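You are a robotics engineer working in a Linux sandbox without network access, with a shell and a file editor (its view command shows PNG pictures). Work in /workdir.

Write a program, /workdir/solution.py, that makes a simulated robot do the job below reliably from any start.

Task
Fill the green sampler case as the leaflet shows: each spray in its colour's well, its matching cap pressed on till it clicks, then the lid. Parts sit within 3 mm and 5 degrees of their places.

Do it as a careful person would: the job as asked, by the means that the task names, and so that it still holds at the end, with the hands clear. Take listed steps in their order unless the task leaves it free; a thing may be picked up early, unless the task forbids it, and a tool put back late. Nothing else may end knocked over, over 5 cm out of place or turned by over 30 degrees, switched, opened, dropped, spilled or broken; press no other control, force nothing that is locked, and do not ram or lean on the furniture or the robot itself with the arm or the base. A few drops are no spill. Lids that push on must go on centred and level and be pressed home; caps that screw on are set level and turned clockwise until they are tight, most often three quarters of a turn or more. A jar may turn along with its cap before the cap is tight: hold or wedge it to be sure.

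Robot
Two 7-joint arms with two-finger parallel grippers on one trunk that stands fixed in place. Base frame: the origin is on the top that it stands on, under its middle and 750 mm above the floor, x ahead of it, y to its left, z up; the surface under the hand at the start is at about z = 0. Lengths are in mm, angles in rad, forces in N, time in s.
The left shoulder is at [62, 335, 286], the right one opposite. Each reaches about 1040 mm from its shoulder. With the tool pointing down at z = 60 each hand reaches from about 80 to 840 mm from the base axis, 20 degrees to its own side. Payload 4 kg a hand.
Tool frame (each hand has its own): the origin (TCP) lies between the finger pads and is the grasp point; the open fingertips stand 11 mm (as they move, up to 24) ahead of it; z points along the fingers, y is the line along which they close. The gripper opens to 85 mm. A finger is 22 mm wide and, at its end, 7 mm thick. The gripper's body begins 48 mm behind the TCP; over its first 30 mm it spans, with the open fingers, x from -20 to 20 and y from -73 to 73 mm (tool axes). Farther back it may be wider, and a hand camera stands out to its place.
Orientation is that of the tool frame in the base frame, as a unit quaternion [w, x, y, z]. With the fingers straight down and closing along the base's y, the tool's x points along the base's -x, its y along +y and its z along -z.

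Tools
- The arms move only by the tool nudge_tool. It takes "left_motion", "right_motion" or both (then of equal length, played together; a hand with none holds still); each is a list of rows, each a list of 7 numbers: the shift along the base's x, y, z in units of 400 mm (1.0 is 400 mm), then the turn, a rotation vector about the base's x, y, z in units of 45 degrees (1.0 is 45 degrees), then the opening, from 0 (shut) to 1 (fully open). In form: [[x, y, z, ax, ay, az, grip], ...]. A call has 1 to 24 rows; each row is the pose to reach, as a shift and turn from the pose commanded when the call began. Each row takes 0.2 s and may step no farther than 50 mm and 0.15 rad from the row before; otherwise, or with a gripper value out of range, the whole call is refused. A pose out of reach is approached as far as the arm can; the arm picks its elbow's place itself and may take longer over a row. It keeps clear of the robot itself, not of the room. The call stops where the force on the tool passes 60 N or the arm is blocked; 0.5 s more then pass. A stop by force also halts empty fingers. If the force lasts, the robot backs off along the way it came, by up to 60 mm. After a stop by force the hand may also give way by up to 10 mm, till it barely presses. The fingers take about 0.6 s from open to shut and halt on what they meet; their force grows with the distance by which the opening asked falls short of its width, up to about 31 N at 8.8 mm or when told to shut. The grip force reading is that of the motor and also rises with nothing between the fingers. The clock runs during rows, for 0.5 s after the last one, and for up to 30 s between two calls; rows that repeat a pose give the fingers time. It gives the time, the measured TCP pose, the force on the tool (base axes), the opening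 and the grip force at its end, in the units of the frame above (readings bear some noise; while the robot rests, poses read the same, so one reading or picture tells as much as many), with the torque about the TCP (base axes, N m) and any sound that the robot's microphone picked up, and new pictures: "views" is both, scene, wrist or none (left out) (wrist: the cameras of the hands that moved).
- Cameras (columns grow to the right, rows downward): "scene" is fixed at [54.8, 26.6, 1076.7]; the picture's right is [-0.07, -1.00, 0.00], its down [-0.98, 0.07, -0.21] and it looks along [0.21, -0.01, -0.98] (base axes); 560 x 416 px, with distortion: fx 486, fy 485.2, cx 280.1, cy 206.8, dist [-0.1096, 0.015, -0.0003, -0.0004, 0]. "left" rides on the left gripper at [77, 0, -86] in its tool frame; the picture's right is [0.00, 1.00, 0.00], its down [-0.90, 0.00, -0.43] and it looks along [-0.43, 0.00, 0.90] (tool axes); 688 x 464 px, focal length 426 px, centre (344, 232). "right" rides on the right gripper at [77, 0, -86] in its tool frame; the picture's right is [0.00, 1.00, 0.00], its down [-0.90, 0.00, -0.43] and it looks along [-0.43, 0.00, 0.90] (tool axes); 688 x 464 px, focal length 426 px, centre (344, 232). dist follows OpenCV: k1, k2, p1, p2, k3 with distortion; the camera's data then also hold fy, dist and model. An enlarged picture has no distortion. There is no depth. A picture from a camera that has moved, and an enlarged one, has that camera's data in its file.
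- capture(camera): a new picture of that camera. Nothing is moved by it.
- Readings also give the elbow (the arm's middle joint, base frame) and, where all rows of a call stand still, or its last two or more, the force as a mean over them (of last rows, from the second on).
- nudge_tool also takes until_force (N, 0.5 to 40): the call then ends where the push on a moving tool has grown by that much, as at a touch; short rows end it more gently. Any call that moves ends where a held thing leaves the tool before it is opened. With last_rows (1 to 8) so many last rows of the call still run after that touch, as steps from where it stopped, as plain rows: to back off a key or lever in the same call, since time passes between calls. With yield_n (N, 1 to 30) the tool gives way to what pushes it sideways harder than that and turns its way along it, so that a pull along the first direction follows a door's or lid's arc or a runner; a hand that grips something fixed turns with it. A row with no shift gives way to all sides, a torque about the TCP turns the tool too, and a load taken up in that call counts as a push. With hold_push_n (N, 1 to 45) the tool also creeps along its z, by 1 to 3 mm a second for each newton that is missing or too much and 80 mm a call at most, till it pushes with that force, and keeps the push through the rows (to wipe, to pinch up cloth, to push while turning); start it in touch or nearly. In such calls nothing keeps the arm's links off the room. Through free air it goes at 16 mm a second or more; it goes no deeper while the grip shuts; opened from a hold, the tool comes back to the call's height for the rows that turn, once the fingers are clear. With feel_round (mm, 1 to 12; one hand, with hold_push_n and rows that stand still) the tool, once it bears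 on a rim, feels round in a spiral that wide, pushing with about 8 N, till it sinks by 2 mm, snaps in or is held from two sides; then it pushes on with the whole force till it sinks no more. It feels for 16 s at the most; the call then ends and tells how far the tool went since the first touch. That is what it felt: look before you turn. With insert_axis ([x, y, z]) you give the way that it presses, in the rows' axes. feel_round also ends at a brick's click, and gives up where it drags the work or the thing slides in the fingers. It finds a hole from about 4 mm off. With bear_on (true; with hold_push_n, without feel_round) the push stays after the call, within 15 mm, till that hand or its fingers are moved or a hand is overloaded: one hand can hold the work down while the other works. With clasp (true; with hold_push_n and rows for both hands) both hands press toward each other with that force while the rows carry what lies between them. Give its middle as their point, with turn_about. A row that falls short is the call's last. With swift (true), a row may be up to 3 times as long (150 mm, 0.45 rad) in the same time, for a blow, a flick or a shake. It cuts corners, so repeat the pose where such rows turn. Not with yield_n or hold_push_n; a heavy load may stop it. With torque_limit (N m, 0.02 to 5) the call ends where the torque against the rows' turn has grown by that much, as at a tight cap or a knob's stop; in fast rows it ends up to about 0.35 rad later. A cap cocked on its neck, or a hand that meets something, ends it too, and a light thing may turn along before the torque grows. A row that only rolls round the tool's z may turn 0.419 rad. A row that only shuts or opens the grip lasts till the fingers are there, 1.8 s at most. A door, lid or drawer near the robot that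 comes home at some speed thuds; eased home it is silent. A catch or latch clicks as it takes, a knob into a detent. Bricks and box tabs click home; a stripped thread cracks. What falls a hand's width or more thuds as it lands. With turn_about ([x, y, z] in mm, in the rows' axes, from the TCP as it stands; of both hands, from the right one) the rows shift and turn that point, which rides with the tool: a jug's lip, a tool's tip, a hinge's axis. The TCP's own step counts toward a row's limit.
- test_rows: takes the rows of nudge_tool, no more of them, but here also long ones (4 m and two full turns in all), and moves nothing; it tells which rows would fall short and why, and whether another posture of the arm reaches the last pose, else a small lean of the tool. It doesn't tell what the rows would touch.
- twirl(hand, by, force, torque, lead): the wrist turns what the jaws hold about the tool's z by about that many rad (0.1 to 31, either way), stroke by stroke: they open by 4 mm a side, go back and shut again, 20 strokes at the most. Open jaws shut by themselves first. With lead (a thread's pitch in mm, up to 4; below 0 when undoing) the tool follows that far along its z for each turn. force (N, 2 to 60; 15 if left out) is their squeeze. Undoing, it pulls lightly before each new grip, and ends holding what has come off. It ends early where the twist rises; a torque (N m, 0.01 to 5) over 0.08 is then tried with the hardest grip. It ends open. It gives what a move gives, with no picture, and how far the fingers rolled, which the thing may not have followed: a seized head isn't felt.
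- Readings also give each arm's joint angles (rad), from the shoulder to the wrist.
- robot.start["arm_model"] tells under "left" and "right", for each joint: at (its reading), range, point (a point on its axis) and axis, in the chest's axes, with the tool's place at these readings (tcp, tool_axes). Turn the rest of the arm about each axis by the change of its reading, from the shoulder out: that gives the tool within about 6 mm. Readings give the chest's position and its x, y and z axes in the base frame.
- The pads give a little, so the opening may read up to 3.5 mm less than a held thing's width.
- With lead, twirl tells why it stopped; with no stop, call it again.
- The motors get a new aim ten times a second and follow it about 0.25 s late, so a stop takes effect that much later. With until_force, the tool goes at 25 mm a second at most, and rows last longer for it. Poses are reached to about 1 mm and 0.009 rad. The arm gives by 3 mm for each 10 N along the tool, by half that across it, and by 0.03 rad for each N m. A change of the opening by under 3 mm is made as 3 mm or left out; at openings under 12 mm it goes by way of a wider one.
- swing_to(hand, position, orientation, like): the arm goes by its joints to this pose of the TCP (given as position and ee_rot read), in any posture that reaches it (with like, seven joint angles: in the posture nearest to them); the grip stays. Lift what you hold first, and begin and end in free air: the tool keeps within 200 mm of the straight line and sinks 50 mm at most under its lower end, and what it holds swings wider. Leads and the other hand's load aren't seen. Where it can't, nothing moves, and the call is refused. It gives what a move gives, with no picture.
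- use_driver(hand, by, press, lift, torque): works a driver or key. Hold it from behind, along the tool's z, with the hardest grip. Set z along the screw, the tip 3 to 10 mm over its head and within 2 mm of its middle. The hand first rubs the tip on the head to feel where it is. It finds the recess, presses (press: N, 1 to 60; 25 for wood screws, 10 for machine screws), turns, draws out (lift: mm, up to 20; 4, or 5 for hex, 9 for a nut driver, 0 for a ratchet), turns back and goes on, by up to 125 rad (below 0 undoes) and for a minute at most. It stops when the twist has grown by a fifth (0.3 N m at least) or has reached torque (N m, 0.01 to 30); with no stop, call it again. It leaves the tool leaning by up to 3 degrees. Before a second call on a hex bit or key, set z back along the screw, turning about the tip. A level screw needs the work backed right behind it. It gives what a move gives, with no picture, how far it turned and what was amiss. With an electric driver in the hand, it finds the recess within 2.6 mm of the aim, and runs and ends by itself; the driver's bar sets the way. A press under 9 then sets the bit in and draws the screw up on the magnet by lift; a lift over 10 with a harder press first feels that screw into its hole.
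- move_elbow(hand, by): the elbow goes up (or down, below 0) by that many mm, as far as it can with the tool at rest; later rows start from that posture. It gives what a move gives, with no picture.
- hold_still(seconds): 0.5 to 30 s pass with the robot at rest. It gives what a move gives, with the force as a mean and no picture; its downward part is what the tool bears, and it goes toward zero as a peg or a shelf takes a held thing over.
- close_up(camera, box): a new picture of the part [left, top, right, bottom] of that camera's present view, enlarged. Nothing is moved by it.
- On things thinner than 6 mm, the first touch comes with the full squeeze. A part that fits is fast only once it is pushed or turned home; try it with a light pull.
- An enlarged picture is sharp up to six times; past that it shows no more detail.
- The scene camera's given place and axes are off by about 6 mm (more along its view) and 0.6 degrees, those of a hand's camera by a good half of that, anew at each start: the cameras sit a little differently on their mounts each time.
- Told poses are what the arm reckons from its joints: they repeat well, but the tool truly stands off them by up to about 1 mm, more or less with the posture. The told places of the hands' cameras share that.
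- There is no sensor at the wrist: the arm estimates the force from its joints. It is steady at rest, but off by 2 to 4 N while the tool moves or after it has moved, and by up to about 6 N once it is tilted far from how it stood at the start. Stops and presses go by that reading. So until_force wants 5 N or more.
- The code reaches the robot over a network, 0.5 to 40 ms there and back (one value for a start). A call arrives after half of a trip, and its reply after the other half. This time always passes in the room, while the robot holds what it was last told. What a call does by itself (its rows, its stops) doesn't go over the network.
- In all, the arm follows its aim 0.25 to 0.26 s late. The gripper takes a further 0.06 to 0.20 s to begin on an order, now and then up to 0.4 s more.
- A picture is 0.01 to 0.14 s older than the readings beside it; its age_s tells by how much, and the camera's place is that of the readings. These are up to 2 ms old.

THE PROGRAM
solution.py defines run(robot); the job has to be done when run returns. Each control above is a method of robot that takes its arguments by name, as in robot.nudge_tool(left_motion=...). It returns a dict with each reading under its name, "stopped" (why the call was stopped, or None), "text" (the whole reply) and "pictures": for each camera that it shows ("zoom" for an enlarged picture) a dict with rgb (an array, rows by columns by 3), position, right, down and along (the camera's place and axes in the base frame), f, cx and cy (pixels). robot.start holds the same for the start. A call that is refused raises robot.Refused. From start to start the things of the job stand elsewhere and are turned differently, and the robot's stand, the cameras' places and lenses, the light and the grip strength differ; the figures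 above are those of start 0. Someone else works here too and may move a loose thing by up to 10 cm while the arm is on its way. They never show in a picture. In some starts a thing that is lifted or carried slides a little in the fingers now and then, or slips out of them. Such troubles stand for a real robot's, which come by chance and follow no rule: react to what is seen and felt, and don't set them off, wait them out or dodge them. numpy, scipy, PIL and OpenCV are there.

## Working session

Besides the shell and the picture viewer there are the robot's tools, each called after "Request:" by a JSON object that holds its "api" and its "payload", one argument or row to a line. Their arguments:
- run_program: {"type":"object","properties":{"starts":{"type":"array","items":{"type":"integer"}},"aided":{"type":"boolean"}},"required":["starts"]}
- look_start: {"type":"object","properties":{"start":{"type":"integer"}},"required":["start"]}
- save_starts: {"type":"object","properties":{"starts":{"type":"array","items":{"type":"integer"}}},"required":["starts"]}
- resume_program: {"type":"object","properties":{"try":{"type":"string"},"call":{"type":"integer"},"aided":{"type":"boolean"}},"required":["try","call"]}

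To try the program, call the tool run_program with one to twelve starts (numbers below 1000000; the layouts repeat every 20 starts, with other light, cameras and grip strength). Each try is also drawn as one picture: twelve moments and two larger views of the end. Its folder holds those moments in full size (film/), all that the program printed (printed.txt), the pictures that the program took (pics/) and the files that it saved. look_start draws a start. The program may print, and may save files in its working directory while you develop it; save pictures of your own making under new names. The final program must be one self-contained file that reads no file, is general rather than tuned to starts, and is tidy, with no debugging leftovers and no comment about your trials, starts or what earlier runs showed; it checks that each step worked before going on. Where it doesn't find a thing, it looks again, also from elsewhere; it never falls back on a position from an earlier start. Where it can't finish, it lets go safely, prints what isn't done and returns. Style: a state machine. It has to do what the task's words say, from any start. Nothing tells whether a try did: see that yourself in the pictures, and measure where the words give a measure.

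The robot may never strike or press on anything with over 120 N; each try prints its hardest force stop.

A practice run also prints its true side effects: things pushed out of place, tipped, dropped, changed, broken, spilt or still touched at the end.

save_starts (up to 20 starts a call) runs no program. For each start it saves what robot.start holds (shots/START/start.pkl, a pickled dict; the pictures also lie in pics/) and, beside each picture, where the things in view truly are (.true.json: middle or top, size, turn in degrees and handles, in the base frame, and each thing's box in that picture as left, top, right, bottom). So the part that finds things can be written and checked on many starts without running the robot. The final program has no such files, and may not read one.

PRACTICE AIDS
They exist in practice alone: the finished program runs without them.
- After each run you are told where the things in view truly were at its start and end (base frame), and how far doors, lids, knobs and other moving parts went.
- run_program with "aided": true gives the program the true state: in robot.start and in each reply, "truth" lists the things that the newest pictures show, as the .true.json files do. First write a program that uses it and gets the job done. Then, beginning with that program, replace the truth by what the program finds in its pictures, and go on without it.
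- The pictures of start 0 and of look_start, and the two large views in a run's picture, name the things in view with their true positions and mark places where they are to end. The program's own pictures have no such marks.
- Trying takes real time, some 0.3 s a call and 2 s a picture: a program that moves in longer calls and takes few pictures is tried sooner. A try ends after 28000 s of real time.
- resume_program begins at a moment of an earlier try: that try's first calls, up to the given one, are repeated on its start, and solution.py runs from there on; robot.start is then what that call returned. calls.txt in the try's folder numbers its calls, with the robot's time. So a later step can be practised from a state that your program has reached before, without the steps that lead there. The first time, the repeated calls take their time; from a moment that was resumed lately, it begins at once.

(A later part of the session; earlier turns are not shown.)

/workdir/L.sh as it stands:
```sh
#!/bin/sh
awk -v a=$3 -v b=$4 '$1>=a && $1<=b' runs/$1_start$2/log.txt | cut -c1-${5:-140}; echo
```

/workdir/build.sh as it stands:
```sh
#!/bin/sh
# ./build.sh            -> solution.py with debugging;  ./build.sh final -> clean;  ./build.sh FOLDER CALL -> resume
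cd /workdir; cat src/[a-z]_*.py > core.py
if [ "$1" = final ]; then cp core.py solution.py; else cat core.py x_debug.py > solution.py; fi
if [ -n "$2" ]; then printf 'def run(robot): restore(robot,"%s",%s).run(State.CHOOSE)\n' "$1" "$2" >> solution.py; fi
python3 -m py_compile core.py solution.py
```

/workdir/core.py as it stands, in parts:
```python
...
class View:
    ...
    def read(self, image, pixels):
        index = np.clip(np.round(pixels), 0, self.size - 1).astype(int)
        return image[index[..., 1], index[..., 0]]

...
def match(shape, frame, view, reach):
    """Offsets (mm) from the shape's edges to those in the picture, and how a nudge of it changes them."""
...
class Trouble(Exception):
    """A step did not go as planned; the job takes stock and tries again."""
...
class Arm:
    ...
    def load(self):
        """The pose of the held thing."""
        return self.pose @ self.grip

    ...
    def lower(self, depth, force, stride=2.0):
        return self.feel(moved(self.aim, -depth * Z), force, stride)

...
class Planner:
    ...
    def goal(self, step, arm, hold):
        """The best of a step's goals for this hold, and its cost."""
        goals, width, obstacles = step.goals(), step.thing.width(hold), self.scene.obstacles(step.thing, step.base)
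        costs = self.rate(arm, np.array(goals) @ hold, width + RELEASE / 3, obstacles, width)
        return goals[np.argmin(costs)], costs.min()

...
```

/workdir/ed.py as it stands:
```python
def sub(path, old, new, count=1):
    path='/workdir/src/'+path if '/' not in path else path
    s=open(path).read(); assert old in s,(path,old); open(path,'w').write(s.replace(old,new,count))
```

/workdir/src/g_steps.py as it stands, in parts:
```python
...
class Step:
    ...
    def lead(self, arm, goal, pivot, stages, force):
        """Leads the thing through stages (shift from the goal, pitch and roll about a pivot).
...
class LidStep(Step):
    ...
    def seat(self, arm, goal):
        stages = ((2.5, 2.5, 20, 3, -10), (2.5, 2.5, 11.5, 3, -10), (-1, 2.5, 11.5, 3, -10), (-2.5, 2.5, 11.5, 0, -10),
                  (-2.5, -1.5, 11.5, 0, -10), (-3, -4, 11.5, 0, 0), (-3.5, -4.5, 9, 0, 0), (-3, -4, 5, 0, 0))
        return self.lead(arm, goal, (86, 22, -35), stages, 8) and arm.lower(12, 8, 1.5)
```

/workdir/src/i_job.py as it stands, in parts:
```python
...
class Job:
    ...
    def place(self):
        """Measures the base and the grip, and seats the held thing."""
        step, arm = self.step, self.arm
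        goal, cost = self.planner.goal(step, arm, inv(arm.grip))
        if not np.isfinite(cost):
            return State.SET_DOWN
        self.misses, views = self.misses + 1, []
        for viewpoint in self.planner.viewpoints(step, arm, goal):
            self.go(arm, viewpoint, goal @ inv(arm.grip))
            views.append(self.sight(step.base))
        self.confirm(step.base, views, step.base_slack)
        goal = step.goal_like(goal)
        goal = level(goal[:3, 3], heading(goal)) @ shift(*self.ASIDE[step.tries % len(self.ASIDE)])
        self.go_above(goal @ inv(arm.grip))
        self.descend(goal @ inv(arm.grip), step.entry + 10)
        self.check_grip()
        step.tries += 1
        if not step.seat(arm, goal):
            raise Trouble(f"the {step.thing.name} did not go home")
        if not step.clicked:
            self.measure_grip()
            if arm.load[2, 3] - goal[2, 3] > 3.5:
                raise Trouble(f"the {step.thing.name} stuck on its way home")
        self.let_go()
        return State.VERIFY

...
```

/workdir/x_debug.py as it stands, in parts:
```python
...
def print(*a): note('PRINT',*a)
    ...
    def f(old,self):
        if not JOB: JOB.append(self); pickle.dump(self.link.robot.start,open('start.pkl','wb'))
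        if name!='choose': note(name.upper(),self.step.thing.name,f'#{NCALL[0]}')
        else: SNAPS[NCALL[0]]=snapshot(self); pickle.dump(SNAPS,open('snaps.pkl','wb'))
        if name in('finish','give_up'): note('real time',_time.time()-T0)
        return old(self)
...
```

View /workdir/runs/048_start82/film.png

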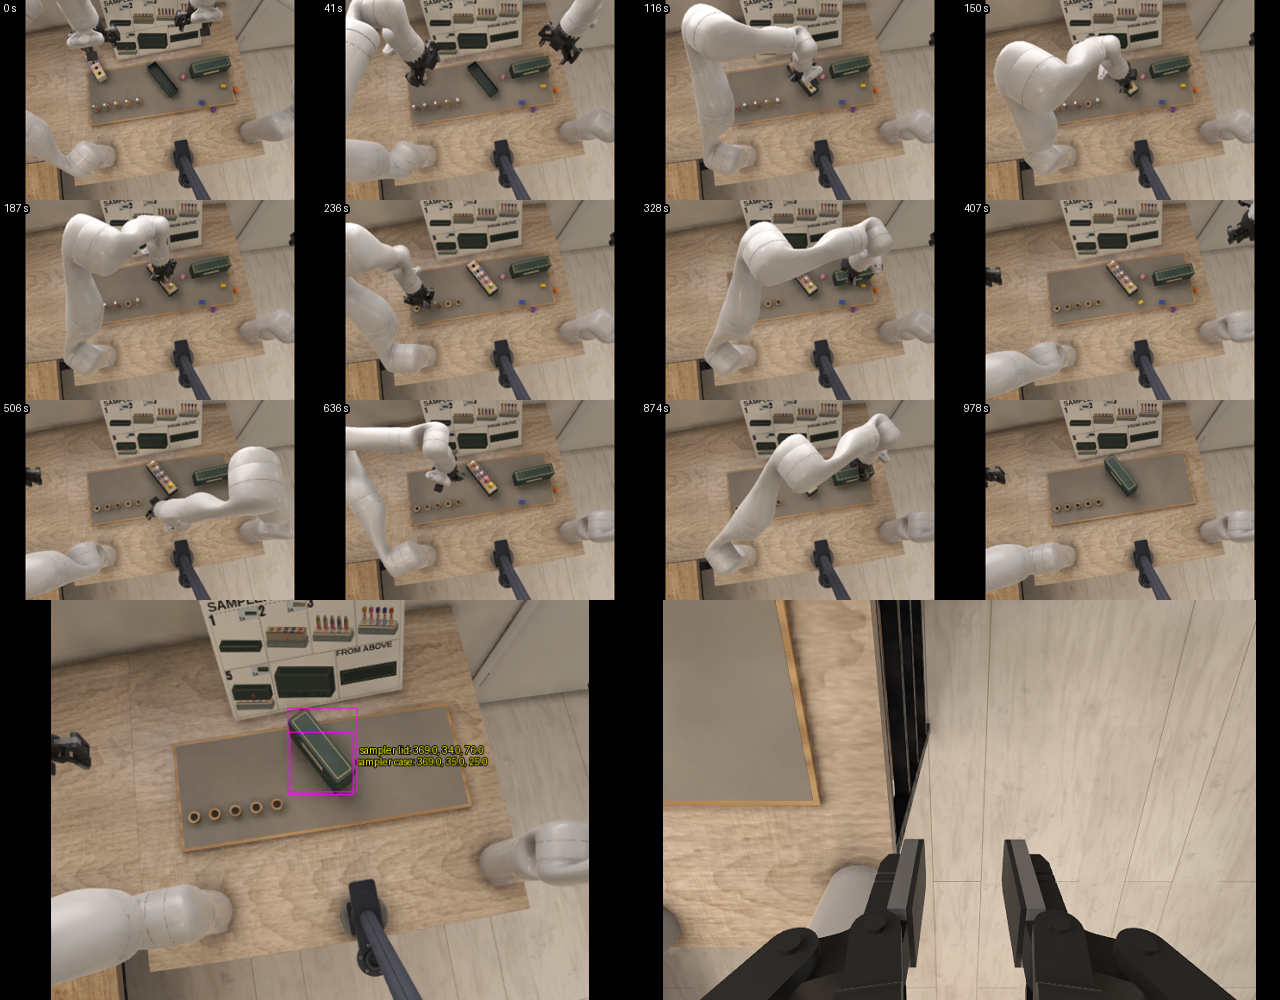

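```bash
cd /workdir && ./L.sh 048 82 305 375 170; ./L.sh 048 82 615 680 170; ./L.sh 048 82 860 980 170
```

```text
310   see yellow cap 0.63 1.11 [ 0.1 -0.1 -0.1  0.  -0.   1.1]  k044 k045
310   bore 0.028536677 [0.2 1.  0. ]
310 PICK yellow cap #172
310   plan left lean 90 1.13 rest [280.   80.   17.5] [0.9 0.5 0. ] cpu 2
330   see yellow cap 0.99 1.52 [-0.2 -0.7 -0.1  0.  -0.   0.1]  k046
334 PRINT Trouble: the left hand was stopped on its way down.
334 RECOVER yellow cap #180
337 REVIEW yellow cap #182
348   UNSEEN lid 0.34 0.49 [-2.2 -4.3  0.1  0.3  0.3 -0.7]  k047
348   seek lid True 1.56 [ 342.6 -205.6   43. ]  k048
348   see yellow cap 0.99 1.60 [ 0.7 -0.2 -0.1 -0.1  0.   1.5]  k049
348   see pink cap 1.00 1.36 [ 2.   1.8  0.1 -0.  -0.  -0.7]  k050
348   see purple cap 0.95 1.43 [ 0.7  0.5 -0.1 -0.  -0.  -0.5]  k051
348   see blue cap 0.96 1.56 [ 2.8 -0.1 -0.   0.  -0.  -0.6]  k052
348   see orange cap 0.97 1.43 [ 0.5  0.3 -0.1  0.  -0.  -1.4]  k053
348 PICK yellow cap #186
348   plan left lean 90 1.96 rest [240.  -40.   17.5] [-0.5  0.9  0. ] cpu 3
367   see yellow cap 1.00 1.62 [-0.7  0.3  0.1 -0.   0.  -1.5]  k054
372   see yellow cap 0.98 1.53 [-0.2  0.3 -0.6  0.  -0.  -0. ]  k055

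615   see purple cap 0.99 1.56 [ 0.3  0.5  0.3 -0.  -0.  -0.1]  k084
620   see purple cap 0.97 1.52 [-0.3 -0.1  0.   0.   0.   0. ]  k085
625   grip 1.00 58 [ 0.   0.1  2.4  0.  -0.  -0.1] 22.00  k086
625 SET_DOWN purple cap #319
636   grip 1.00 63 [-0.3 -0.1  2.8 -0.1  0.  -0.1] 22.00  k087
639 STOP stopped in row 9 (left hand): the held thing left the tool; the commanded pose is now the measured one
639   felt 8 h -32.58
639 PRINT Trouble: the left hand was stopped on its way down.
639 RECOVER purple cap #323
642 REVIEW purple cap #325
648   UNSEEN lid 0.00 -0.00 [0. 0. 0. 0. 0. 0.]  k088
648   seek lid False 0.00 [ 342.6 -205.6   43. ]  k089
648   UNSEEN purple cap 0.12 0.05 [-1.  -3.  -0.   0.  -0.   0.5]  k090
648   seek purple cap True 1.58 [358.9 160.6  17.4]  k091
648   UNSEEN blue cap 0.00 -0.00 [0. 0. 0. 0. 0. 0.]  k092
648   seek blue cap False 0.00 [ 230.4 -136.1   17.3]  k093
648   UNSEEN orange cap 0.00 -0.00 [0. 0. 0. 0. 0. 0.]  k094
648   seek orange cap False 0.00 [ 261.9 -309.9    8.4]  k095
648 INSPECT purple cap #329
652   see purple cap 0.84 1.51 [ 0.   0.  -0.1  0.  -0.  -0. ]  k096
656   see purple cap 0.92 1.50 [ 0.   0.  -0.1  0.  -0.  -0. ]  k097 k098
656   bore 0.49814644 [ 0.5  0.9 -0. ]
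656 PICK purple cap #333
656   plan left lean 42 1.22  cpu 1
663   see purple cap 0.88 1.67 [-0.5 -0.2 -0.2 -0.   0.   0.2]  k099
668   see purple cap 0.75 1.50 [ 0.3  0.1  0.2  0.2 -0.1  0.1]  k100
673   grip 1.00 65 [ 1.2  0.  -0.7  0.1 -0.6 -0.3] 16.70  k101
673 PLACE purple cap #342

864 heard snap
864   felt 20 h -1.01
864   seat True [-0.9 -2.4 -0.7 -0.5  1.1 -0.3] [-1.2  0.5  6.8]
868 VERIFY orange cap #445
868   see orange cap 0.89 1.30 [ -0.4   0.4   1.    0.7  -0.2 -29.6]  k130
868 PICK lid #446
868   plan left lean 0 0.76  cpu 0
875   see lid 0.99 1.25 [-0.8  0.5 -0.   0.1  0.2  0.1]  k131
879   see lid 1.00 1.41 [ 0.4 -0.3 -0.2  0.  -0.4 -0. ]  k132
884   grip 0.98 256 [ 0.3 -0.   0.2  0.  -0.4  0.1] 49.60  k133
884 PLACE lid #457
892   see insert 0.95 1.35 [ 1.4 -0.8 -0.   0.1  0.  -0.4]  k134 k135
897   grip 1.00 258 [ 0.   0.   0.1 -0.   0.1 -0. ] 49.60  k136
910   seat False [-3.1 -3.5 -3.5 -0.  -0.1 -0.1] [-0.7  1.4  6.3]
910 PRINT Trouble: the lid did not go home.
910 RECOVER lid #467
912   grip 1.00 234 [ 0.   0.  -2.5 -0.   0.1 -0.1] 49.60  k137
912 PLACE lid #469
919   see insert 0.94 1.35 [-0.6  5.8  0.1  0.   0.1  0. ]  k138 k139
924   grip 1.00 234 [ 0.  0. -0. -0.  0. -0.] 49.60  k140
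937   seat False [-3.7 -3.6 -3.3  0.1  0.2 -0.1] [-0.1  2.5  7.5]
937 PRINT Trouble: the lid did not go home.
937 RECOVER lid #479
939   grip 1.00 220 [ 0.   0.  -2.4  0.  -0.4  0.1] 49.60  k141
939 PLACE lid #481
951   see insert 0.92 1.32 [-0.3  5.2  0.4 -0.2 -0.2 -0.1]  k142 k143
956   grip 0.99 220 [ 0.  -0.1 -0.1  0.  -0.1  0. ] 49.60  k144
969   felt 8 h -3.26
969   seat True [-3.2 -4.3 -3.3  0.1  0.   0. ] [ 0.2  2.2 -0.1]
969   grip 1.00 210 [ 0.   0.  -1.9  0.1 -0.1 -0. ] 49.60  k145
971 VERIFY lid #495
971   see lid 0.98 1.23 [ 0.3  0.2  0.5 -0.3 -0.1 -0.1]  k146
971 FINISH lid #496
971 real time 1618.71
978 PRINT The sampler case is filled and closed.
```

```bash
cd /workdir && ./L.sh 048 80 500 560 150; ./L.sh 048 89 460 520 150; ./L.sh 048 83 615 660 150; ./L.sh 048 79 400 440 150
```

```text
500   see purple cap 0.82 1.55 [ 0.4  0.   0.3  0.   0.  -0.2]  k072
506   grip 0.89 61 [ 1.  -0.  -0.4 -0.1 -0.6  0.3] 16.30  k073
506 SET_DOWN purple cap #272
510   grip 1.00 61 [ 0.  -0.  -0.1  0.  -0.  -0. ] 16.30  k074
520   see purple cap 1.00 1.80 [ 0.1  0.2 -0.2  0.  -0.   0.1]  k075
520 PICK purple cap #279
520   plan left lean 35 1.78  cpu 1
529 PRINT Trouble: the left arm finds no free way.
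529 RECOVER purple cap #281
543 PICK purple cap #283
543   plan left lean 90 0.31 rest [320.  -40.   17.5] [0.9 0.5 0. ] cpu 2
552   see purple cap 1.00 1.62 [-0.8  0.3 -0.4  0.  -0.   0.3]  k076
557   see purple cap 0.97 1.39 [ 0.1  0.  -0.7 -0.1  0.1 -0.1]  k077

464   see purple cap 0.94 1.38 [ 0.3 -0.   0.3  0.   0.   0.4]  k067
469   grip 1.00 39 [-0.1 -0.  -1.1  0.   0.4  0. ] 16.90  k068
469 SET_DOWN purple cap #252
472   grip 1.00 39 [-0.6 -0.   0.6 -0.  -0.5  0. ] 16.90  k069
482   see purple cap 1.00 1.54 [ 1.2 -0.7 -0.2 -0.   0.   0.2]  k070
482 PICK purple cap #259
482   plan left lean 25 2.45  cpu 1
491 PRINT Trouble: the left arm finds no free way.
491 RECOVER purple cap #262
502 PICK purple cap #264
502   plan left lean 52 3.32  cpu 1
514   see purple cap 1.00 1.80 [ 0.1 -0.1 -0.  -0.   0.  -0. ]  k071
520   see purple cap 0.73 1.52 [ 0.1  0.1  0.1 -0.   0.  -0.3]  k072

639 PRINT Trouble: the right arm stopped short (out of reach).
639 RECOVER blue cap #329
640 PICK blue cap #331
640   plan right lean 90 1.72 rest [200.    0.   17.5] [0.9 0.5 0. ] cpu 1
653   see blue cap 0.86 1.58 [ 0.1 -0.9  0.4 -0.1  0.  -0.3]  k085
660   see blue cap 0.80 1.21 [-0.2 -0.3  0.  -0.2  0.1 -0.1]  k086

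409   see pink cap 0.90 1.53 [ 0.  -0.   0.1 -0.1 -0.1  0. ]  k053
417   see pink cap 0.61 1.16 [-0.5  0.5 -0.7  0.   0.  -0.1]  k054 k055
417   bore 0.14695242 [ 0.7 -0.7  0. ]
417 PRINT Trouble: the open end of the pink cap is in doubt.
417 RECOVER pink cap #220
423 INSPECT pink cap #222
430   see pink cap 0.90 1.56 [-0.   0.   0.1 -0.1 -0.1 -0. ]  k056
434   see pink cap 0.71 1.25 [-0.3  0.4 -0.7 -0.  -0.   0.1]  k057 k058
434   bore 0.15106143 [ 0.7 -0.7  0. ]
434 PICK pink cap #228
434   plan right lean 90 0.32 rest [400.   40.   17.5] [ 0.5 -0.9  0. ] cpu 2
```

```bash
cd /workdir && python3 - <<'E'
import re,glob,numpy as np,collections
np.set_printoptions(precision=1,suppress=True,linewidth=170)
D=collections.defaultdict(list)
for lg in sorted(glob.glob('runs/04[0-8]_*/log.txt')):
    L=open(lg).read().split('\n')
    for i,l in enumerate(L):
        m=re.match(r'\d+ (PICK|PLACE|SET_DOWN) (.*) #',l)
        if m: name=m[2].split()[-1]
        m=re.match(r'\d+ +seat (\w+) \[(.*?)\] \[(.*?)\]',l)
        if m and name!='cap':
            o=np.array(m[2].split(),float); f=np.array(m[3].split(),float)
            g=next((re.match(r'\d+ +grip \S+ \S+ \[(.*?)\]',x) for x in L[i+1:i+4] if ' grip' in x),None)
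            s=np.array(g[1].split(),float)[2] if g else np.nan
            D[name].append((m[1]=='True',o[2],s,o[2]-s,f[2],lg[5:16]))
for k,v in D.items():
    a=np.array([x[:5] for x in v],float); ok=a[:,0]>0
    print(k,len(a),(~ok).sum()); print(np.nanpercentile(a[ok,1:],[0,5,50,95,100],axis=0).T)
    for x in v:
        if not x[0]: print('   ',x[5],np.array(x[1:5]))
E
```

```text
insert 52 0
[[-0.9 -0.4  0.3  0.8  1.7]
 [-1.1 -0.2 -0.1  0.   0.5]
 [-0.8 -0.3  0.4  0.9  1.8]
 [-1.1 -0.5  1.2  2.7  3.1]]
spray 257 2
[[-3.  -2.4 -1.4 -0.5  0.1]
 [-1.3 -0.5  0.   0.5  1.3]
 [-3.  -2.5 -1.4 -0.6  0.2]
 [-2.9 -0.8  0.8  2.8  4. ]]
    043_start53 [22.4 -0.  22.4  1.2]
    043_start53 [22.7 -0.1 22.8  0.2]
lid 52 3
[[-3.3 -1.9 -1.1 -0.5 -0.3]
 [-1.9 -1.2 -0.1 -0.   0.3]
 [-1.8 -1.6 -0.9 -0.4  0.1]
 [-2.5 -1.3  1.3  3.2  4. ]]
    046_start66 [-2.5 -1.4 -1.1  5.1]
    048_start82 [-3.5 -2.5 -1.   6.3]
    048_start82 [-3.3 -2.4 -0.9  7.5]
```

```bash
cd /workdir && python3 - <<'E'
from ed import sub
sub('g_steps.py','''        return self.lead(arm, goal, (86, 22, -35), stages, 8) and arm.lower(12, 8, 1.5)
''','''        led = self.lead(arm, goal, (86, 22, -35), stages, 8)
        if led:
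            arm.lower(12, 8, 1.5)  # it ends by force, or with the lid sliding up in the light grip
        return led
''')
sub('i_job.py','''            if arm.load[2, 3] - goal[2, 3] > 3.5:
                raise Trouble(f"the {step.thing.name} stuck on its way home")
''','''            if not -4.5 < arm.load[2, 3] - goal[2, 3] < 3.5:
                raise Trouble(f"the {step.thing.name} did not come to rest at its height")
''')
E
./build.sh; python3 -c "
import json;d=json.load(open('start0/pics/000_scene.json'));print(d.keys())"; ls start0 start0/pics; ls shots/0/pics 2>/dev/null; python3 -c "
import json,glob
f=glob.glob('shots/0/**/*scene*.true.json',recursive=True);print(f);d=json.load(open(f[0]));print(json.dumps(d)[:1500])"
```

```text
dict_keys(['position', 'right', 'down', 'along', 'f', 'cx', 'cy', 'fy', 'dist', 'model', 'age_s'])
start0:
pics

start0/pics:
000_left.json
000_left.png
000_right.json
000_right.png
000_scene.json
000_scene.png
000_left.json
000_left.png
000_left.true.json
000_right.json
000_right.png
000_right.true.json
000_scene.json
000_scene.png
000_scene.true.json
['shots/0/pics/000_scene.true.json']
{"time_s": 0.0, "things": [{"name": "sampler case", "centre": [284.0, 73.0, 25.0], "size": [178.0, 50.0, 32.0], "yaw": -162.0, "tilt": 0, "foot_top_z": [9.0, 41.0], "box": [231, 162, 283, 247]}, {"name": "foam insert", "centre": [469.0, 359.0, 32.0], "size": [171.0, 43.0, 46.0], "yaw": -129.0, "tilt": 7, "foot_top_z": [0.0, 63.0], "box": [100, 106, 164, 164]}, {"name": "sampler lid", "centre": [417.0, -188.0, 44.0], "size": [178.0, 50.0, 70.0], "yaw": -90.0, "tilt": 0, "foot_top_z": [9.0, 79.0], "box": [328, 116, 415, 155]}, {"name": "yellow sample spray", "centre": [275.0, 202.0, 44.0], "size": [16.0, 16.0, 70.0], "yaw": -90.0, "tilt": 0, "foot_top_z":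 [9.0, 79.0], "box": [192, 205, 203, 217]}, {"name": "pink sample spray", "centre": [274.0, 346.0, 44.0], "size": [16.0, 16.0, 70.0], "yaw": -90.0, "tilt": 0, "foot_top_z": [9.0, 79.0], "box": [124, 211, 138, 222]}, {"name": "purple sample spray", "centre": [275.0, 154.0, 44.0], "size": [16.0, 16.0, 70.0], "yaw": -90.0, "tilt": 0, "foot_top_z": [9.0, 79.0], "box": [215, 203, 225, 215]}, {"name": "blue sample spray", "centre": [274.0, 298.0, 44.0], "size": [16.0, 16.0, 70.0], "yaw": -90.0, "tilt": 0, "foot_top_z": [9.0, 79.0], "box": [147, 209, 159, 220]}, {"name": "orange sample spray", "centre": [275.0, 250.0, 44.0], "size": [16.0, 16.0, 70.0], "yaw": -90.0, "tilt": 0, "foot_top_z": [9.0, 79.0], "box": [169, 208, 181, 219]}, {"name": "yellow spray cap", "centre": [361.0, -80.0, 18.0], "size": [17.0, 17.0, 22.0], "yaw": -169.0,
```

View /workdir/start0/pics/000_scene.png

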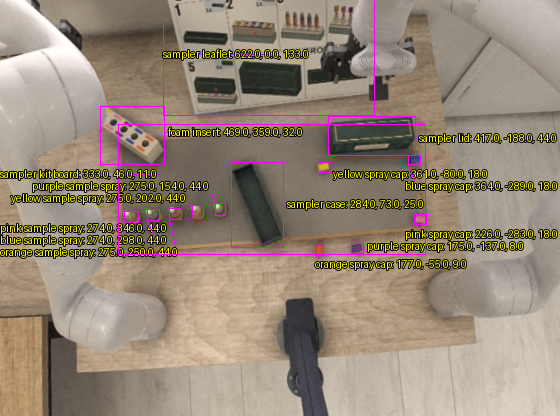

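```bash
cd /workdir && ./build.sh final && awk 'length>120' solution.py | wc -l && python3 -m pyflakes solution.py 2>&1 | head; grep -n -E "open\(|pickle|truth|import " solution.py; wc -l solution.py; md5sum solution.py
```

```text
0
python3.13: No module named pyflakes
6:import collections
7:import contextlib
8:import copy
9:import enum
10:import functools
11:import itertools
13:import cv2
14:import numpy as np
15:from scipy.spatial.transform import Rotation
2058 solution.py
5edd130d970beb250a65435fd83e5697  solution.py
```

Request:
{"api": "run_program", "payload": {
  "starts": [91,92,93,94,95,96,97,98,99,100,101,102]
}}

```text
start 91: the program ran to its end; ended at 1149 s after 593 calls; force stops 0; side effects: none; picture: runs/049_start91/film.png
truly, at the start (base frame, mm): sampler case middle [317.0, -2.0, 25.0], turned -56.0 degrees; foam insert middle [324.0, 225.0, 32.0], turned 132.0 degrees; sampler lid middle [335.0, -222.0, 44.0], turned 16.0 degrees; yellow sample spray middle [223.0, 156.0, 44.0], turned -90.0 degrees; pink sample spray middle [223.0, 300.0, 44.0], turned -90.0 degrees; purple sample spray middle [223.0, 108.0, 44.0], turned -90.0 degrees; blue sample spray middle [223.0, 252.0, 44.0], turned -90.0 degrees; orange sample spray middle [223.0, 204.0, 44.0], turned -90.0 degrees; yellow spray cap middle [216.0, -316.0, 18.0], turned 74.0 degrees; pink spray cap middle [186.0, -264.0, 18.0], turned 59.0 degrees; purple spray cap middle [426.0, -297.0, 11.0], turned 12.0 degrees; blue spray cap middle [322.0, -359.0, 9.0], turned -59.0 degrees; orange spray cap middle [221.0, -116.0, 18.0], turned 82.0 degrees; sampler leaflet middle [551.0, -89.0, 133.0], turned -90.0 degrees; sampler kit board middle [281.0, 0.0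, 11.0], turned -90.0 degrees
truly, at the end (base frame, mm): sampler case middle [321.0, 0.0, 25.0], turned -55.0 degrees; foam insert middle [321.0, 0.0, 35.0], turned 125.0 degrees; sampler lid middle [322.0, 0.0, 76.0], turned 125.0 degrees; yellow sample spray middle [358.0, -53.0, 67.0], turned -138.0 degrees; pink sample spray middle [340.0, -25.0, 67.0], turned 85.0 degrees; purple sample spray middle [321.0, 1.0, 67.0], turned 178.0 degrees; blue sample spray middle [303.0, 26.0, 67.0], turned -36.0 degrees; orange sample spray middle [286.0, 53.0, 67.0], turned 43.0 degrees; yellow spray cap middle [358.0, -53.0, 95.0], turned -109.0 degrees; pink spray cap middle [340.0, -25.0, 95.0], turned 140.0 degrees; purple spray cap middle [321.0, 1.0, 95.0], turned 28.0 degrees; blue spray cap middle [303.0, 26.0, 95.0], turned -140.0 degrees; orange spray cap middle [286.0, 53.0, 95.0], turned 70.0 degrees
Trouble: the open end of the blue cap is in doubt.
Trouble: the blue cap did not go home.
Trouble: the blue cap did not go home.
Trouble: the blue cap did not go home.
Trouble: the blue cap did not go home.
Trouble: the right hand was stopped on its way down.
The sampler case is filled and closed.

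start 92: the program ran to its end; ended at 900 s after 485 calls; force stops 0; side effects: none; picture: runs/049_start92/film.png
truly, at the start (base frame, mm): sampler case middle [363.0, 16.0, 25.0], turned -96.0 degrees; foam insert middle [405.0, 352.0, 32.0], turned -14.0 degrees; sampler lid middle [404.0, -193.0, 44.0], turned -91.0 degrees; yellow sample spray middle [272.0, 201.0, 44.0], turned -91.0 degrees; pink sample spray middle [275.0, 345.0, 44.0], turned -91.0 degrees; purple sample spray middle [271.0, 153.0, 44.0], turned -91.0 degrees; blue sample spray middle [274.0, 297.0, 44.0], turned -91.0 degrees; orange sample spray middle [273.0, 249.0, 44.0], turned -91.0 degrees; yellow spray cap middle [305.0, 159.0, 18.0], turned 91.0 degrees; pink spray cap middle [242.0, -333.0, 9.0], turned 46.0 degrees; purple spray cap middle [334.0, -281.0, 18.0], turned 64.0 degrees; blue spray cap middle [476.0, -281.0, 9.0], turned -51.0 degrees; orange spray cap middle [170.0, -265.0, 8.0], turned 139.0 degrees; sampler leaflet middle [626.0, 88.0, 133.0], turned -92.0 degrees; sampler kit board middle [326.0, 44.0, 11.0], turned -91.0 degrees
truly, at the end (base frame, mm): sampler case middle [359.0, 12.0, 25.0], turned -96.0 degrees; foam insert middle [358.0, 12.0, 35.0], turned -96.0 degrees; sampler lid middle [358.0, 13.0, 76.0], turned 84.0 degrees; yellow sample spray middle [365.0, 76.0, 67.0], turned -33.0 degrees; pink sample spray middle [362.0, 44.0, 67.0], turned 153.0 degrees; purple sample spray middle [358.0, 12.0, 67.0], turned -90.0 degrees; blue sample spray middle [355.0, -19.0, 67.0], turned 159.0 degrees; orange sample spray middle [351.0, -51.0, 67.0], turned -163.0 degrees; yellow spray cap middle [365.0, 76.0, 95.0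], turned 89.0 degrees; pink spray cap middle [362.0, 44.0, 95.0], turned -81.0 degrees; purple spray cap middle [358.0, 12.0, 95.0], turned -23.0 degrees; blue spray cap middle [355.0, -19.0, 95.0], turned 99.0 degrees; orange spray cap middle [351.0, -51.0, 95.0], turned -1.0 degrees
Trouble: the purple cap is not where it was.
Trouble: the lid is not where it was.
The sampler case is filled and closed.

start 93: the program ran to its end; ended at 1018 s after 529 calls; force stops 0; side effects: none; picture: runs/049_start93/film.png
truly, at the start (base frame, mm): sampler case middle [368.0, 20.0, 25.0], turned 177.0 degrees; foam insert middle [398.0, 360.0, 32.0], turned -116.0 degrees; sampler lid middle [415.0, -188.0, 44.0], turned -88.0 degrees; yellow sample spray middle [262.0, 199.0, 44.0], turned -88.0 degrees; pink sample spray middle [258.0, 342.0, 44.0], turned -88.0 degrees; purple sample spray middle [264.0, 151.0, 44.0], turned -88.0 degrees; blue sample spray middle [259.0, 294.0, 44.0], turned -88.0 degrees; orange sample spray middle [261.0, 246.0, 44.0], turned -88.0 degrees; yellow spray cap middle [323.0, -246.0, 18.0], turned -54.0 degrees; pink spray cap middle [278.0, -309.0, 9.0], turned -13.0 degrees; purple spray cap middle [224.0, 173.0, 18.0], turned -60.0 degrees; blue spray cap middle [345.0, -150.0, 18.0], turned -131.0 degrees; orange spray cap middle [223.0, -240.0, 18.0], turned 12.0 degrees; sampler leaflet middle [600.0, 107.0, 133.0], turned -93.0 degrees; sampler kit board middle [325.0, 44.0, 11.0], turned -88.0 degrees
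truly, at the end (base frame, mm): sampler case middle [381.0, 22.0, 25.0], turned 177.0 degrees; foam insert middle [382.0, 23.0, 35.0], turned -3.0 degrees; sampler lid middle [383.0, 23.0, 76.0], turned -3.0 degrees; yellow sample spray middle [319.0, 27.0, 67.0], turned -12.0 degrees; pink sample spray middle [350.0, 24.0, 67.0], turned -139.0 degrees; purple sample spray middle [383.0, 23.0, 67.0], turned -19.0 degrees; blue sample spray middle [414.0, 20.0, 67.0], turned -152.0 degrees; orange sample spray middle [447.0, 20.0, 67.0], turned -49.0 degrees; yellow spray cap middle [319.0, 27.0, 95.0], turned 162.0 degrees; pink spray cap middle [350.0, 24.0, 95.0], turned 19.0 degrees; purple spray cap middle [383.0, 23.0, 95.0], turned -18.0 degrees; blue spray cap middle [414.0, 20.0, 95.0], turned 52.0 degrees; orange spray cap middle [447.0, 20.0, 95.0], turned -79.0 degrees
Trouble: the blue cap is not where it was.
Trouble: the left arm stopped short (stopped in row 13 (left hand): the held thing left the tool; the commanded pose is now the measured one).
The sampler case is filled and closed.

start 94: the program ran to its end; ended at 854 s after 446 calls; force stops 0; side effects: none; picture: runs/049_start94/film.png
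truly, at the start (base frame, mm): sampler case middle [382.0, 42.0, 25.0], turned -132.0 degrees; foam insert middle [394.0, 206.0, 32.0], turned 144.0 degrees; sampler lid middle [405.0, -209.0, 44.0], turned -74.0 degrees; yellow sample spray middle [274.0, 200.0, 44.0], turned -90.0 degrees; pink sample spray middle [274.0, 344.0, 44.0], turned -90.0 degrees; purple sample spray middle [274.0, 152.0, 44.0], turned -90.0 degrees; blue sample spray middle [274.0, 296.0, 44.0], turned -90.0 degrees; orange sample spray middle [274.0, 248.0, 44.0], turned -90.0 degrees; yellow spray cap middle [250.0, -140.0, 18.0], turned -48.0 degrees; pink spray cap middle [233.0, -322.0, 9.0], turned 1.0 degrees; purple spray cap middle [186.0, -113.0, 11.0], turned 135.0 degrees; blue spray cap middle [185.0, -221.0, 8.0], turned 175.0 degrees; orange spray cap middle [318.0, -175.0, 18.0], turned 11.0 degrees; sampler kit board middle [331.0, 44.0, 11.0], turned -90.0 degrees; sampler leaflet middle [607.0, 32.0, 133.0], turned -87.0 degrees
truly, at the end (base frame, mm): sampler case middle [387.0, 46.0, 25.0], turned -131.0 degrees; foam insert middle [387.0, 47.0, 35.0], turned 49.0 degrees; sampler lid middle [388.0, 48.0, 76.0], turned 49.0 degrees; yellow sample spray middle [345.0, -1.0, 67.0], turned -56.0 degrees; pink sample spray middle [366.0, 24.0, 67.0], turned -55.0 degrees; purple sample spray middle [388.0, 48.0, 67.0], turned 52.0 degrees; blue sample spray middle [409.0, 71.0, 67.0], turned -57.0 degrees; orange sample spray middle [430.0, 96.0, 67.0], turned -15.0 degrees; yellow spray cap middle [345.0, -1.0, 95.0], turned -139.0 degrees; pink spray cap middle [366.0, 24.0, 95.0], turned 64.0 degrees; purple spray cap middle [388.0, 48.0, 95.0], turned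 121.0 degrees; blue spray cap middle [409.0, 71.0, 95.0], turned 34.0 degrees; orange spray cap middle [430.0, 96.0, 95.0], turned 83.0 degrees
The sampler case is filled and closed.

start 95: the program ran to its end; ended at 917 s after 495 calls; force stops 0; side effects: none; picture: runs/049_start95/film.png
truly, at the start (base frame, mm): sampler case middle [223.0, 21.0, 25.0], turned 136.0 degrees; foam insert middle [351.0, 231.0, 32.0], turned 94.0 degrees; sampler lid middle [364.0, -205.0, 44.0], turned -91.0 degrees; yellow sample spray middle [229.0, 188.0, 44.0], turned -91.0 degrees; pink sample spray middle [231.0, 332.0, 44.0], turned -91.0 degrees; purple sample spray middle [229.0, 140.0, 44.0], turned -91.0 degrees; blue sample spray middle [231.0, 284.0, 44.0], turned -91.0 degrees; orange sample spray middle [230.0, 236.0, 44.0], turned -91.0 degrees; yellow spray cap middle [214.0, -168.0, 18.0], turned 20.0 degrees; pink spray cap middle [299.0, -303.0, 18.0], turned 17.0 degrees; purple spray cap middle [257.0, -111.0, 18.0], turned 6.0 degrees; blue spray cap middle [173.0, -117.0, 18.0], turned -108.0 degrees; orange spray cap middle [125.0, -277.0, 11.0], turned 161.0 degrees; sampler leaflet middle [548.0, -16.0, 133.0], turned -90.0 degrees; sampler kit board middle [285.0, 31.0, 11.0], turned -91.0 degrees
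truly, at the end (base frame, mm): sampler case middle [218.0, 23.0, 25.0], turned 136.0 degrees; foam insert middle [217.0, 23.0, 35.0], turned 136.0 degrees; sampler lid middle [217.0, 23.0, 76.0], turned 136.0 degrees; yellow sample spray middle [263.0, -22.0, 67.0], turned -46.0 degrees; pink sample spray middle [240.0, 0.0, 67.0], turned 114.0 degrees; purple sample spray middle [217.0, 23.0, 67.0], turned 159.0 degrees; blue sample spray middle [194.0, 45.0, 67.0], turned 99.0 degrees; orange sample spray middle [172.0, 68.0, 67.0], turned 31.0 degrees; yellow spray cap middle [263.0, -22.0, 95.0], turned -167.0 degrees; pink spray cap middle [240.0, 0.0, 95.0], turned 151.0 degrees; purple spray cap middle [217.0, 23.0, 95.0], turned 142.0 degrees; blue spray cap middle [194.0, 45.0, 95.0], turned 91.0 degrees; orange spray cap middle [172.0, 68.0, 95.0], turned -49.0 degrees
Trouble: the yellow cap is not where it was.
Trouble: the orange cap did not go home.
The sampler case is filled and closed.

start 96: the program ran to its end; ended at 802 s after 425 calls; force stops 0; side effects: none; picture: runs/049_start96/film.png
truly, at the start (base frame, mm): sampler case middle [262.0, -9.0, 25.0], turned -15.0 degrees; foam insert middle [417.0, 302.0, 32.0], turned 93.0 degrees; sampler lid middle [414.0, -153.0, 44.0], turned 81.0 degrees; yellow sample spray middle [259.0, 202.0, 44.0], turned -91.0 degrees; pink sample spray middle [261.0, 346.0, 44.0], turned -91.0 degrees; purple sample spray middle [258.0, 154.0, 44.0], turned -91.0 degrees; blue sample spray middle [260.0, 298.0, 44.0], turned -91.0 degrees; orange sample spray middle [260.0, 250.0, 44.0], turned -91.0 degrees; yellow spray cap middle [334.0, 206.0, 18.0], turned -160.0 degrees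; pink spray cap middle [301.0, -269.0, 18.0], turned 156.0 degrees; purple spray cap middle [287.0, -90.0, 18.0], turned 148.0 degrees; blue spray cap middle [228.0, -308.0, 9.0], turned 101.0 degrees; orange spray cap middle [359.0, -317.0, 9.0], turned -59.0 degrees; sampler leaflet middle [585.0, 76.0, 133.0], turned -86.0 degrees; sampler kit board middle [314.0, 45.0, 11.0], turned -91.0 degrees
truly, at the end (base frame, mm): sampler case middle [273.0, -8.0, 25.0], turned -15.0 degrees; foam insert middle [274.0, -8.0, 35.0], turned -15.0 degrees; sampler lid middle [275.0, -8.0, 76.0], turned 165.0 degrees; yellow sample spray middle [212.0, 9.0, 67.0], turned 58.0 degrees; pink sample spray middle [244.0, 0.0, 67.0], turned -142.0 degrees; purple sample spray middle [274.0, -8.0, 67.0], turned -25.0 degrees; blue sample spray middle [306.0, -16.0, 67.0], turned -136.0 degrees; orange sample spray middle [337.0, -25.0, 67.0], turned -89.0 degrees; yellow spray cap middle [212.0, 9.0, 95.0], turned 13.0 degrees; pink spray cap middle [244.0, 0.0, 95.0], turned 0.0 degrees; purple spray cap middle [274.0, -8.0, 95.0], turned 0.0 degrees; blue spray cap middle [306.0, -16.0, 95.0], turned -14.0 degrees; orange spray cap middle [337.0, -25.0, 95.0], turned -105.0 degrees
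The sampler case is filled and closed.

start 97: the program ran to its end; ended at 878 s after 456 calls; force stops 0; side effects: none; picture: runs/049_start97/film.png
truly, at the start (base frame, mm): sampler case middle [286.0, 78.0, 25.0], turned -24.0 degrees; foam insert middle [457.0, 355.0, 32.0], turned -141.0 degrees; sampler lid middle [480.0, -220.0, 43.0], turned -14.0 degrees; yellow sample spray middle [273.0, 206.0, 44.0], turned -90.0 degrees; pink sample spray middle [273.0, 350.0, 44.0], turned -90.0 degrees; purple sample spray middle [273.0, 158.0, 44.0], turned -90.0 degrees; blue sample spray middle [273.0, 302.0, 44.0], turned -90.0 degrees; orange sample spray middle [273.0, 254.0, 44.0], turned -90.0 degrees; yellow spray cap middle [363.0, -107.0, 18.0], turned 107.0 degrees; pink spray cap middle [447.0, -346.0, 9.0], turned -27.0 degrees; purple spray cap middle [204.0, 192.0, 18.0], turned -148.0 degrees; blue spray cap middle [291.0, -311.0, 9.0], turned 173.0 degrees; orange spray cap middle [325.0, -207.0, 18.0], turned -72.0 degrees; sampler leaflet middle [594.0, 53.0, 133.0], turned -88.0 degrees; sampler kit board middle [331.0, 50.0, 11.0], turned -90.0 degrees
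truly, at the end (base frame, mm): sampler case middle [282.0, 83.0, 25.0], turned -23.0 degrees; foam insert middle [283.0, 83.0, 35.0], turned 157.0 degrees; sampler lid middle [283.0, 83.0, 76.0], turned -23.0 degrees; yellow sample spray middle [342.0, 58.0, 67.0], turned 88.0 degrees; pink sample spray middle [312.0, 71.0, 67.0], turned 82.0 degrees; purple sample spray middle [282.0, 83.0, 67.0], turned 144.0 degrees; blue sample spray middle [253.0, 96.0, 67.0], turned 82.0 degrees; orange sample spray middle [223.0, 108.0, 67.0], turned -106.0 degrees; yellow spray cap middle [342.0, 58.0, 95.0], turned -38.0 degrees; pink spray cap middle [312.0, 71.0, 95.0], turned -163.0 degrees; purple spray cap middle [282.0, 83.0, 95.0], turned -108.0 degrees; blue spray cap middle [253.0, 96.0, 95.0], turned 142.0 degrees; orange spray cap middle [223.0, 108.0, 95.0], turned -108.0 degrees
Trouble: the orange cap is not where it was.
The sampler case is filled and closed.

start 98: the program ran to its end; ended at 833 s after 428 calls; force stops 0; side effects: none; picture: runs/049_start98/film.png
truly, at the start (base frame, mm): sampler case middle [370.0, 17.0, 25.0], turned -171.0 degrees; foam insert middle [407.0, 343.0, 32.0], turned -165.0 degrees; sampler lid middle [491.0, -215.0, 42.0], turned 177.0 degrees; yellow sample spray middle [273.0, 206.0, 44.0], turned -90.0 degrees; pink sample spray middle [273.0, 350.0, 44.0], turned -90.0 degrees; purple sample spray middle [273.0, 158.0, 44.0], turned -90.0 degrees; blue sample spray middle [273.0, 302.0, 44.0], turned -90.0 degrees; orange sample spray middle [273.0, 254.0, 44.0], turned -90.0 degrees; yellow spray cap middle [289.0, -279.0, 18.0], turned 50.0 degrees; pink spray cap middle [327.0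, -313.0, 9.0], turned 131.0 degrees; purple spray cap middle [229.0, -222.0, 18.0], turned 86.0 degrees; blue spray cap middle [181.0, -89.0, 9.0], turned -75.0 degrees; orange spray cap middle [228.0, -120.0, 18.0], turned 116.0 degrees; sampler leaflet middle [621.0, 64.0, 133.0], turned -87.0 degrees; sampler kit board middle [331.0, 50.0, 11.0], turned -90.0 degrees
truly, at the end (base frame, mm): sampler case middle [381.0, 21.0, 25.0], turned -171.0 degrees; foam insert middle [381.0, 22.0, 35.0], turned 9.0 degrees; sampler lid middle [382.0, 23.0, 76.0], turned -171.0 degrees; yellow sample spray middle [319.0, 12.0, 67.0], turned -126.0 degrees; pink sample spray middle [350.0, 18.0, 67.0], turned -94.0 degrees; purple sample spray middle [381.0, 22.0, 67.0], turned 11.0 degrees; blue sample spray middle [413.0, 27.0, 67.0], turned -90.0 degrees; orange sample spray middle [445.0, 34.0, 67.0], turned -63.0 degrees; yellow spray cap middle [319.0, 12.0, 95.0], turned -176.0 degrees; pink spray cap middle [350.0, 18.0, 95.0], turned 11.0 degrees; purple spray cap middle [381.0, 22.0, 95.0], turned -6.0 degrees; blue spray cap middle [413.0, 27.0, 95.0], turned 24.0 degrees; orange spray cap middle [445.0, 34.0, 95.0], turned -26.0 degrees
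The sampler case is filled and closed.

start 99: the program ran to its end; ended at 824 s after 422 calls; force stops 0; side effects: none; picture: runs/049_start99/film.png
truly, at the start (base frame, mm): sampler case middle [318.0, 13.0, 25.0], turned -89.0 degrees; foam insert middle [366.0, 270.0, 32.0], turned 62.0 degrees; sampler lid middle [397.0, -221.0, 44.0], turned -89.0 degrees; yellow sample spray middle [250.0, 168.0, 44.0], turned -89.0 degrees; pink sample spray middle [248.0, 312.0, 44.0], turned -89.0 degrees; purple sample spray middle [251.0, 120.0, 44.0], turned -89.0 degrees; blue sample spray middle [248.0, 264.0, 44.0], turned -89.0 degrees; orange sample spray middle [249.0, 216.0, 44.0], turned -89.0 degrees; yellow spray cap middle [200.0, -252.0, 18.0], turned -1.0 degrees; pink spray cap middle [335.0, -110.0, 18.0], turned 71.0 degrees; purple spray cap middle [199.0, -202.0, 18.0], turned 57.0 degrees; blue spray cap middle [315.0, -220.0, 18.0], turned 63.0 degrees; orange spray cap middle [311.0, -355.0, 9.0], turned -132.0 degrees; sampler leaflet middle [623.0, -68.0, 133.0], turned -91.0 degrees; sampler kit board middle [310.0, 13.0, 11.0], turned -89.0 degrees
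truly, at the end (base frame, mm): sampler case middle [315.0, 9.0, 25.0], turned -89.0 degrees; foam insert middle [314.0, 9.0, 35.0], turned -89.0 degrees; sampler lid middle [314.0, 10.0, 76.0], turned 91.0 degrees; yellow sample spray middle [312.0, 74.0, 67.0], turned 60.0 degrees; pink sample spray middle [313.0, 41.0, 67.0], turned 166.0 degrees; purple sample spray middle [314.0, 10.0, 67.0], turned -68.0 degrees; blue sample spray middle [315.0, -23.0, 67.0], turned -69.0 degrees; orange sample spray middle [316.0, -55.0, 67.0], turned 168.0 degrees; yellow spray cap middle [312.0, 74.0, 95.0], turned 76.0 degrees; pink spray cap middle [313.0, 41.0, 95.0], turned -104.0 degrees; purple spray cap middle [314.0, 10.0, 95.0], turned 76.0 degrees; blue spray cap middle [315.0, -23.0, 95.0], turned -105.0 degrees; orange spray cap middle [316.0, -55.0, 95.0], turned 78.0 degrees
The sampler case is filled and closed.

start 100: the program ran to its end; ended at 790 s after 415 calls; force stops 0; side effects: none; picture: runs/049_start100/film.png
truly, at the start (base frame, mm): sampler case middle [284.0, 73.0, 25.0], turned -162.0 degrees; foam insert middle [469.0, 358.0, 32.0], turned -129.0 degrees; sampler lid middle [417.0, -189.0, 44.0], turned -90.0 degrees; yellow sample spray middle [275.0, 202.0, 44.0], turned -90.0 degrees; pink sample spray middle [274.0, 346.0, 44.0], turned -90.0 degrees; purple sample spray middle [275.0, 154.0, 44.0], turned -90.0 degrees; blue sample spray middle [275.0, 298.0, 44.0], turned -90.0 degrees; orange sample spray middle [275.0, 250.0, 44.0], turned -90.0 degrees; yellow spray cap middle [361.0, -80.0, 18.0], turned -169.0 degrees; pink spray cap middle [226.0, -283.0, 18.0], turned 167.0 degrees; purple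 spray cap middle [175.0, -137.0, 8.0], turned -166.0 degrees; blue spray cap middle [364.0, -289.0, 18.0], turned -174.0 degrees; orange spray cap middle [177.0, -55.0, 9.0], turned 172.0 degrees; sampler leaflet middle [622.0, 0.0, 133.0], turned -87.0 degrees; sampler kit board middle [333.0, 46.0, 11.0], turned -90.0 degrees
truly, at the end (base frame, mm): sampler case middle [291.0, 72.0, 25.0], turned -162.0 degrees; foam insert middle [291.0, 71.0, 35.0], turned 18.0 degrees; sampler lid middle [290.0, 71.0, 76.0], turned -162.0 degrees; yellow sample spray middle [230.0, 51.0, 67.0], turned -71.0 degrees; pink sample spray middle [261.0, 60.0, 67.0], turned -89.0 degrees; purple sample spray middle [291.0, 71.0, 67.0], turned 19.0 degrees; blue sample spray middle [322.0, 81.0, 67.0], turned -88.0 degrees; orange sample spray middle [352.0, 91.0, 67.0], turned -52.0 degrees; yellow spray cap middle [230.0, 51.0, 95.0], turned 123.0 degrees; pink spray cap middle [261.0, 60.0, 95.0], turned 33.0 degrees; purple spray cap middle [291.0, 71.0, 95.0], turned 94.0 degrees; blue spray cap middle [322.0, 81.0, 95.0], turned -57.0 degrees; orange spray cap middle [352.0, 91.0, 95.0], turned -10.0 degrees
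The sampler case is filled and closed.

start 101: the program ran to its end; ended at 898 s after 468 calls; force stops 0; side effects: none; picture: runs/049_start101/film.png
truly, at the start (base frame, mm): sampler case middle [327.0, 53.0, 25.0], turned 136.0 degrees; foam insert middle [323.0, 314.0, 32.0], turned -112.0 degrees; sampler lid middle [362.0, -226.0, 44.0], turned -90.0 degrees; yellow sample spray middle [222.0, 165.0, 44.0], turned -90.0 degrees; pink sample spray middle [223.0, 309.0, 44.0], turned -90.0 degrees; purple sample spray middle [222.0, 117.0, 44.0], turned -90.0 degrees; blue sample spray middle [223.0, 261.0, 44.0], turned -90.0 degrees; orange sample spray middle [222.0, 213.0, 44.0], turned -90.0 degrees; yellow spray cap middle [259.0, -172.0, 18.0], turned -153.0 degrees; pink spray cap middle [215.0, -320.0, 18.0], turned -19.0 degrees; purple spray cap middle [117.0, -125.0, 8.0], turned -145.0 degrees; blue spray cap middle [284.0, -344.0, 8.0], turned -93.0 degrees; orange spray cap middle [166.0, -224.0, 18.0], turned -152.0 degrees; sampler leaflet middle [561.0, 56.0, 133.0], turned -86.0 degrees; sampler kit board middle [280.0, 9.0, 11.0], turned -90.0 degrees
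truly, at the end (base frame, mm): sampler case middle [323.0, 54.0, 25.0], turned 136.0 degrees; foam insert middle [323.0, 54.0, 35.0], turned 136.0 degrees; sampler lid middle [322.0, 55.0, 76.0], turned 136.0 degrees; yellow sample spray middle [368.0, 10.0, 67.0], turned 89.0 degrees; pink sample spray middle [345.0, 32.0, 67.0], turned -84.0 degrees; purple sample spray middle [323.0, 54.0, 67.0], turned -95.0 degrees; blue sample spray middle [299.0, 77.0, 67.0], turned -29.0 degrees; orange sample spray middle [276.0, 100.0, 67.0], turned -145.0 degrees; yellow spray cap middle [368.0, 10.0, 95.0], turned -8.0 degrees; pink spray cap middle [345.0, 32.0, 95.0], turned 151.0 degrees; purple spray cap middle [323.0, 54.0, 95.0], turned -125.0 degrees; blue spray cap middle [299.0, 77.0, 95.0], turned 41.0 degrees; orange spray cap middle [276.0, 100.0, 95.0], turned 171.0 degrees
Trouble: the left arm could not rise (stopped in row 9 (left hand): the held thing left the tool; the commanded pose is now the measured one).
The sampler case is filled and closed.

start 102: the program ran to its end; ended at 866 s after 453 calls; force stops 0; side effects: none; picture: runs/049_start102/film.png
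truly, at the start (base frame, mm): sampler case middle [365.0, 25.0, 25.0], turned 28.0 degrees; foam insert middle [486.0, 332.0, 30.0], turned 23.0 degrees; sampler lid middle [381.0, -199.0, 44.0], turned 95.0 degrees; yellow sample spray middle [275.0, 199.0, 44.0], turned -90.0 degrees; pink sample spray middle [275.0, 343.0, 44.0], turned -90.0 degrees; purple sample spray middle [275.0, 151.0, 44.0], turned -90.0 degrees; blue sample spray middle [275.0, 295.0, 44.0], turned -90.0 degrees; orange sample spray middle [275.0, 247.0, 44.0], turned -90.0 degrees; yellow spray cap middle [290.0, -250.0, 18.0], turned -98.0 degrees; pink spray cap middle [362.0, -72.0, 18.0], turned 134.0 degrees; purple spray cap middle [187.0, -185.0, 9.0], turned -159.0 degrees; blue spray cap middle [228.0, -136.0, 18.0], turned -94.0 degrees; orange spray cap middle [262.0, -310.0, 9.0], turned -158.0 degrees; sampler leaflet middle [606.0, 20.0, 133.0], turned -87.0 degrees; sampler kit board middle [333.0, 43.0, 11.0], turned -90.0 degrees
truly, at the end (base frame, mm): sampler case middle [373.0, 30.0, 25.0], turned 29.0 degrees; foam insert middle [374.0, 31.0, 35.0], turned 29.0 degrees; sampler lid middle [374.0, 32.0, 76.0], turned -152.0 degrees; yellow sample spray middle [317.0, 0.0, 67.0], turned -65.0 degrees; pink sample spray middle [346.0, 16.0, 67.0], turned -80.0 degrees; purple sample spray middle [374.0, 31.0, 67.0], turned 14.0 degrees; blue sample spray middle [402.0, 46.0, 67.0], turned -77.0 degrees; orange sample spray middle [431.0, 61.0, 67.0], turned -44.0 degrees; yellow spray cap middle [317.0, 0.0, 95.0], turned -136.0 degrees; pink spray cap middle [346.0, 16.0, 95.0], turned 14.0 degrees; purple spray cap middle [374.0, 31.0, 95.0], turned 45.0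 degrees; blue spray cap middle [402.0, 46.0, 95.0], turned 43.0 degrees; orange spray cap middle [431.0, 61.0, 95.0], turned 73.0 degrees
The sampler case is filled and closed.
```

```bash
cd /workdir; ls runs/049_start91 | head; ls runs/049_start91/pics | wc -l; ls runs/049_start91/pics | tail -5; ls runs/049_start91/film | head -20; sed -n '1,3p' runs/049_start91/calls.txt | cut -c1-300
```

```text
calls.txt
film
film.png
pics
printed.txt
solution.py
324
635_right.png
639_right.json
639_right.png
642_right.json
642_right.png
00_0s.png
01_82s.png
02_106s.png
03_152s.png
04_215s.png
05_267s.png
06_375s.png
07_477s.png
08_666s.png
09_911s.png
10_1012s.png
11_1149s.png
1 0.1 s capture
2 0.1 s capture
3 0.8 s nudge_tool
```

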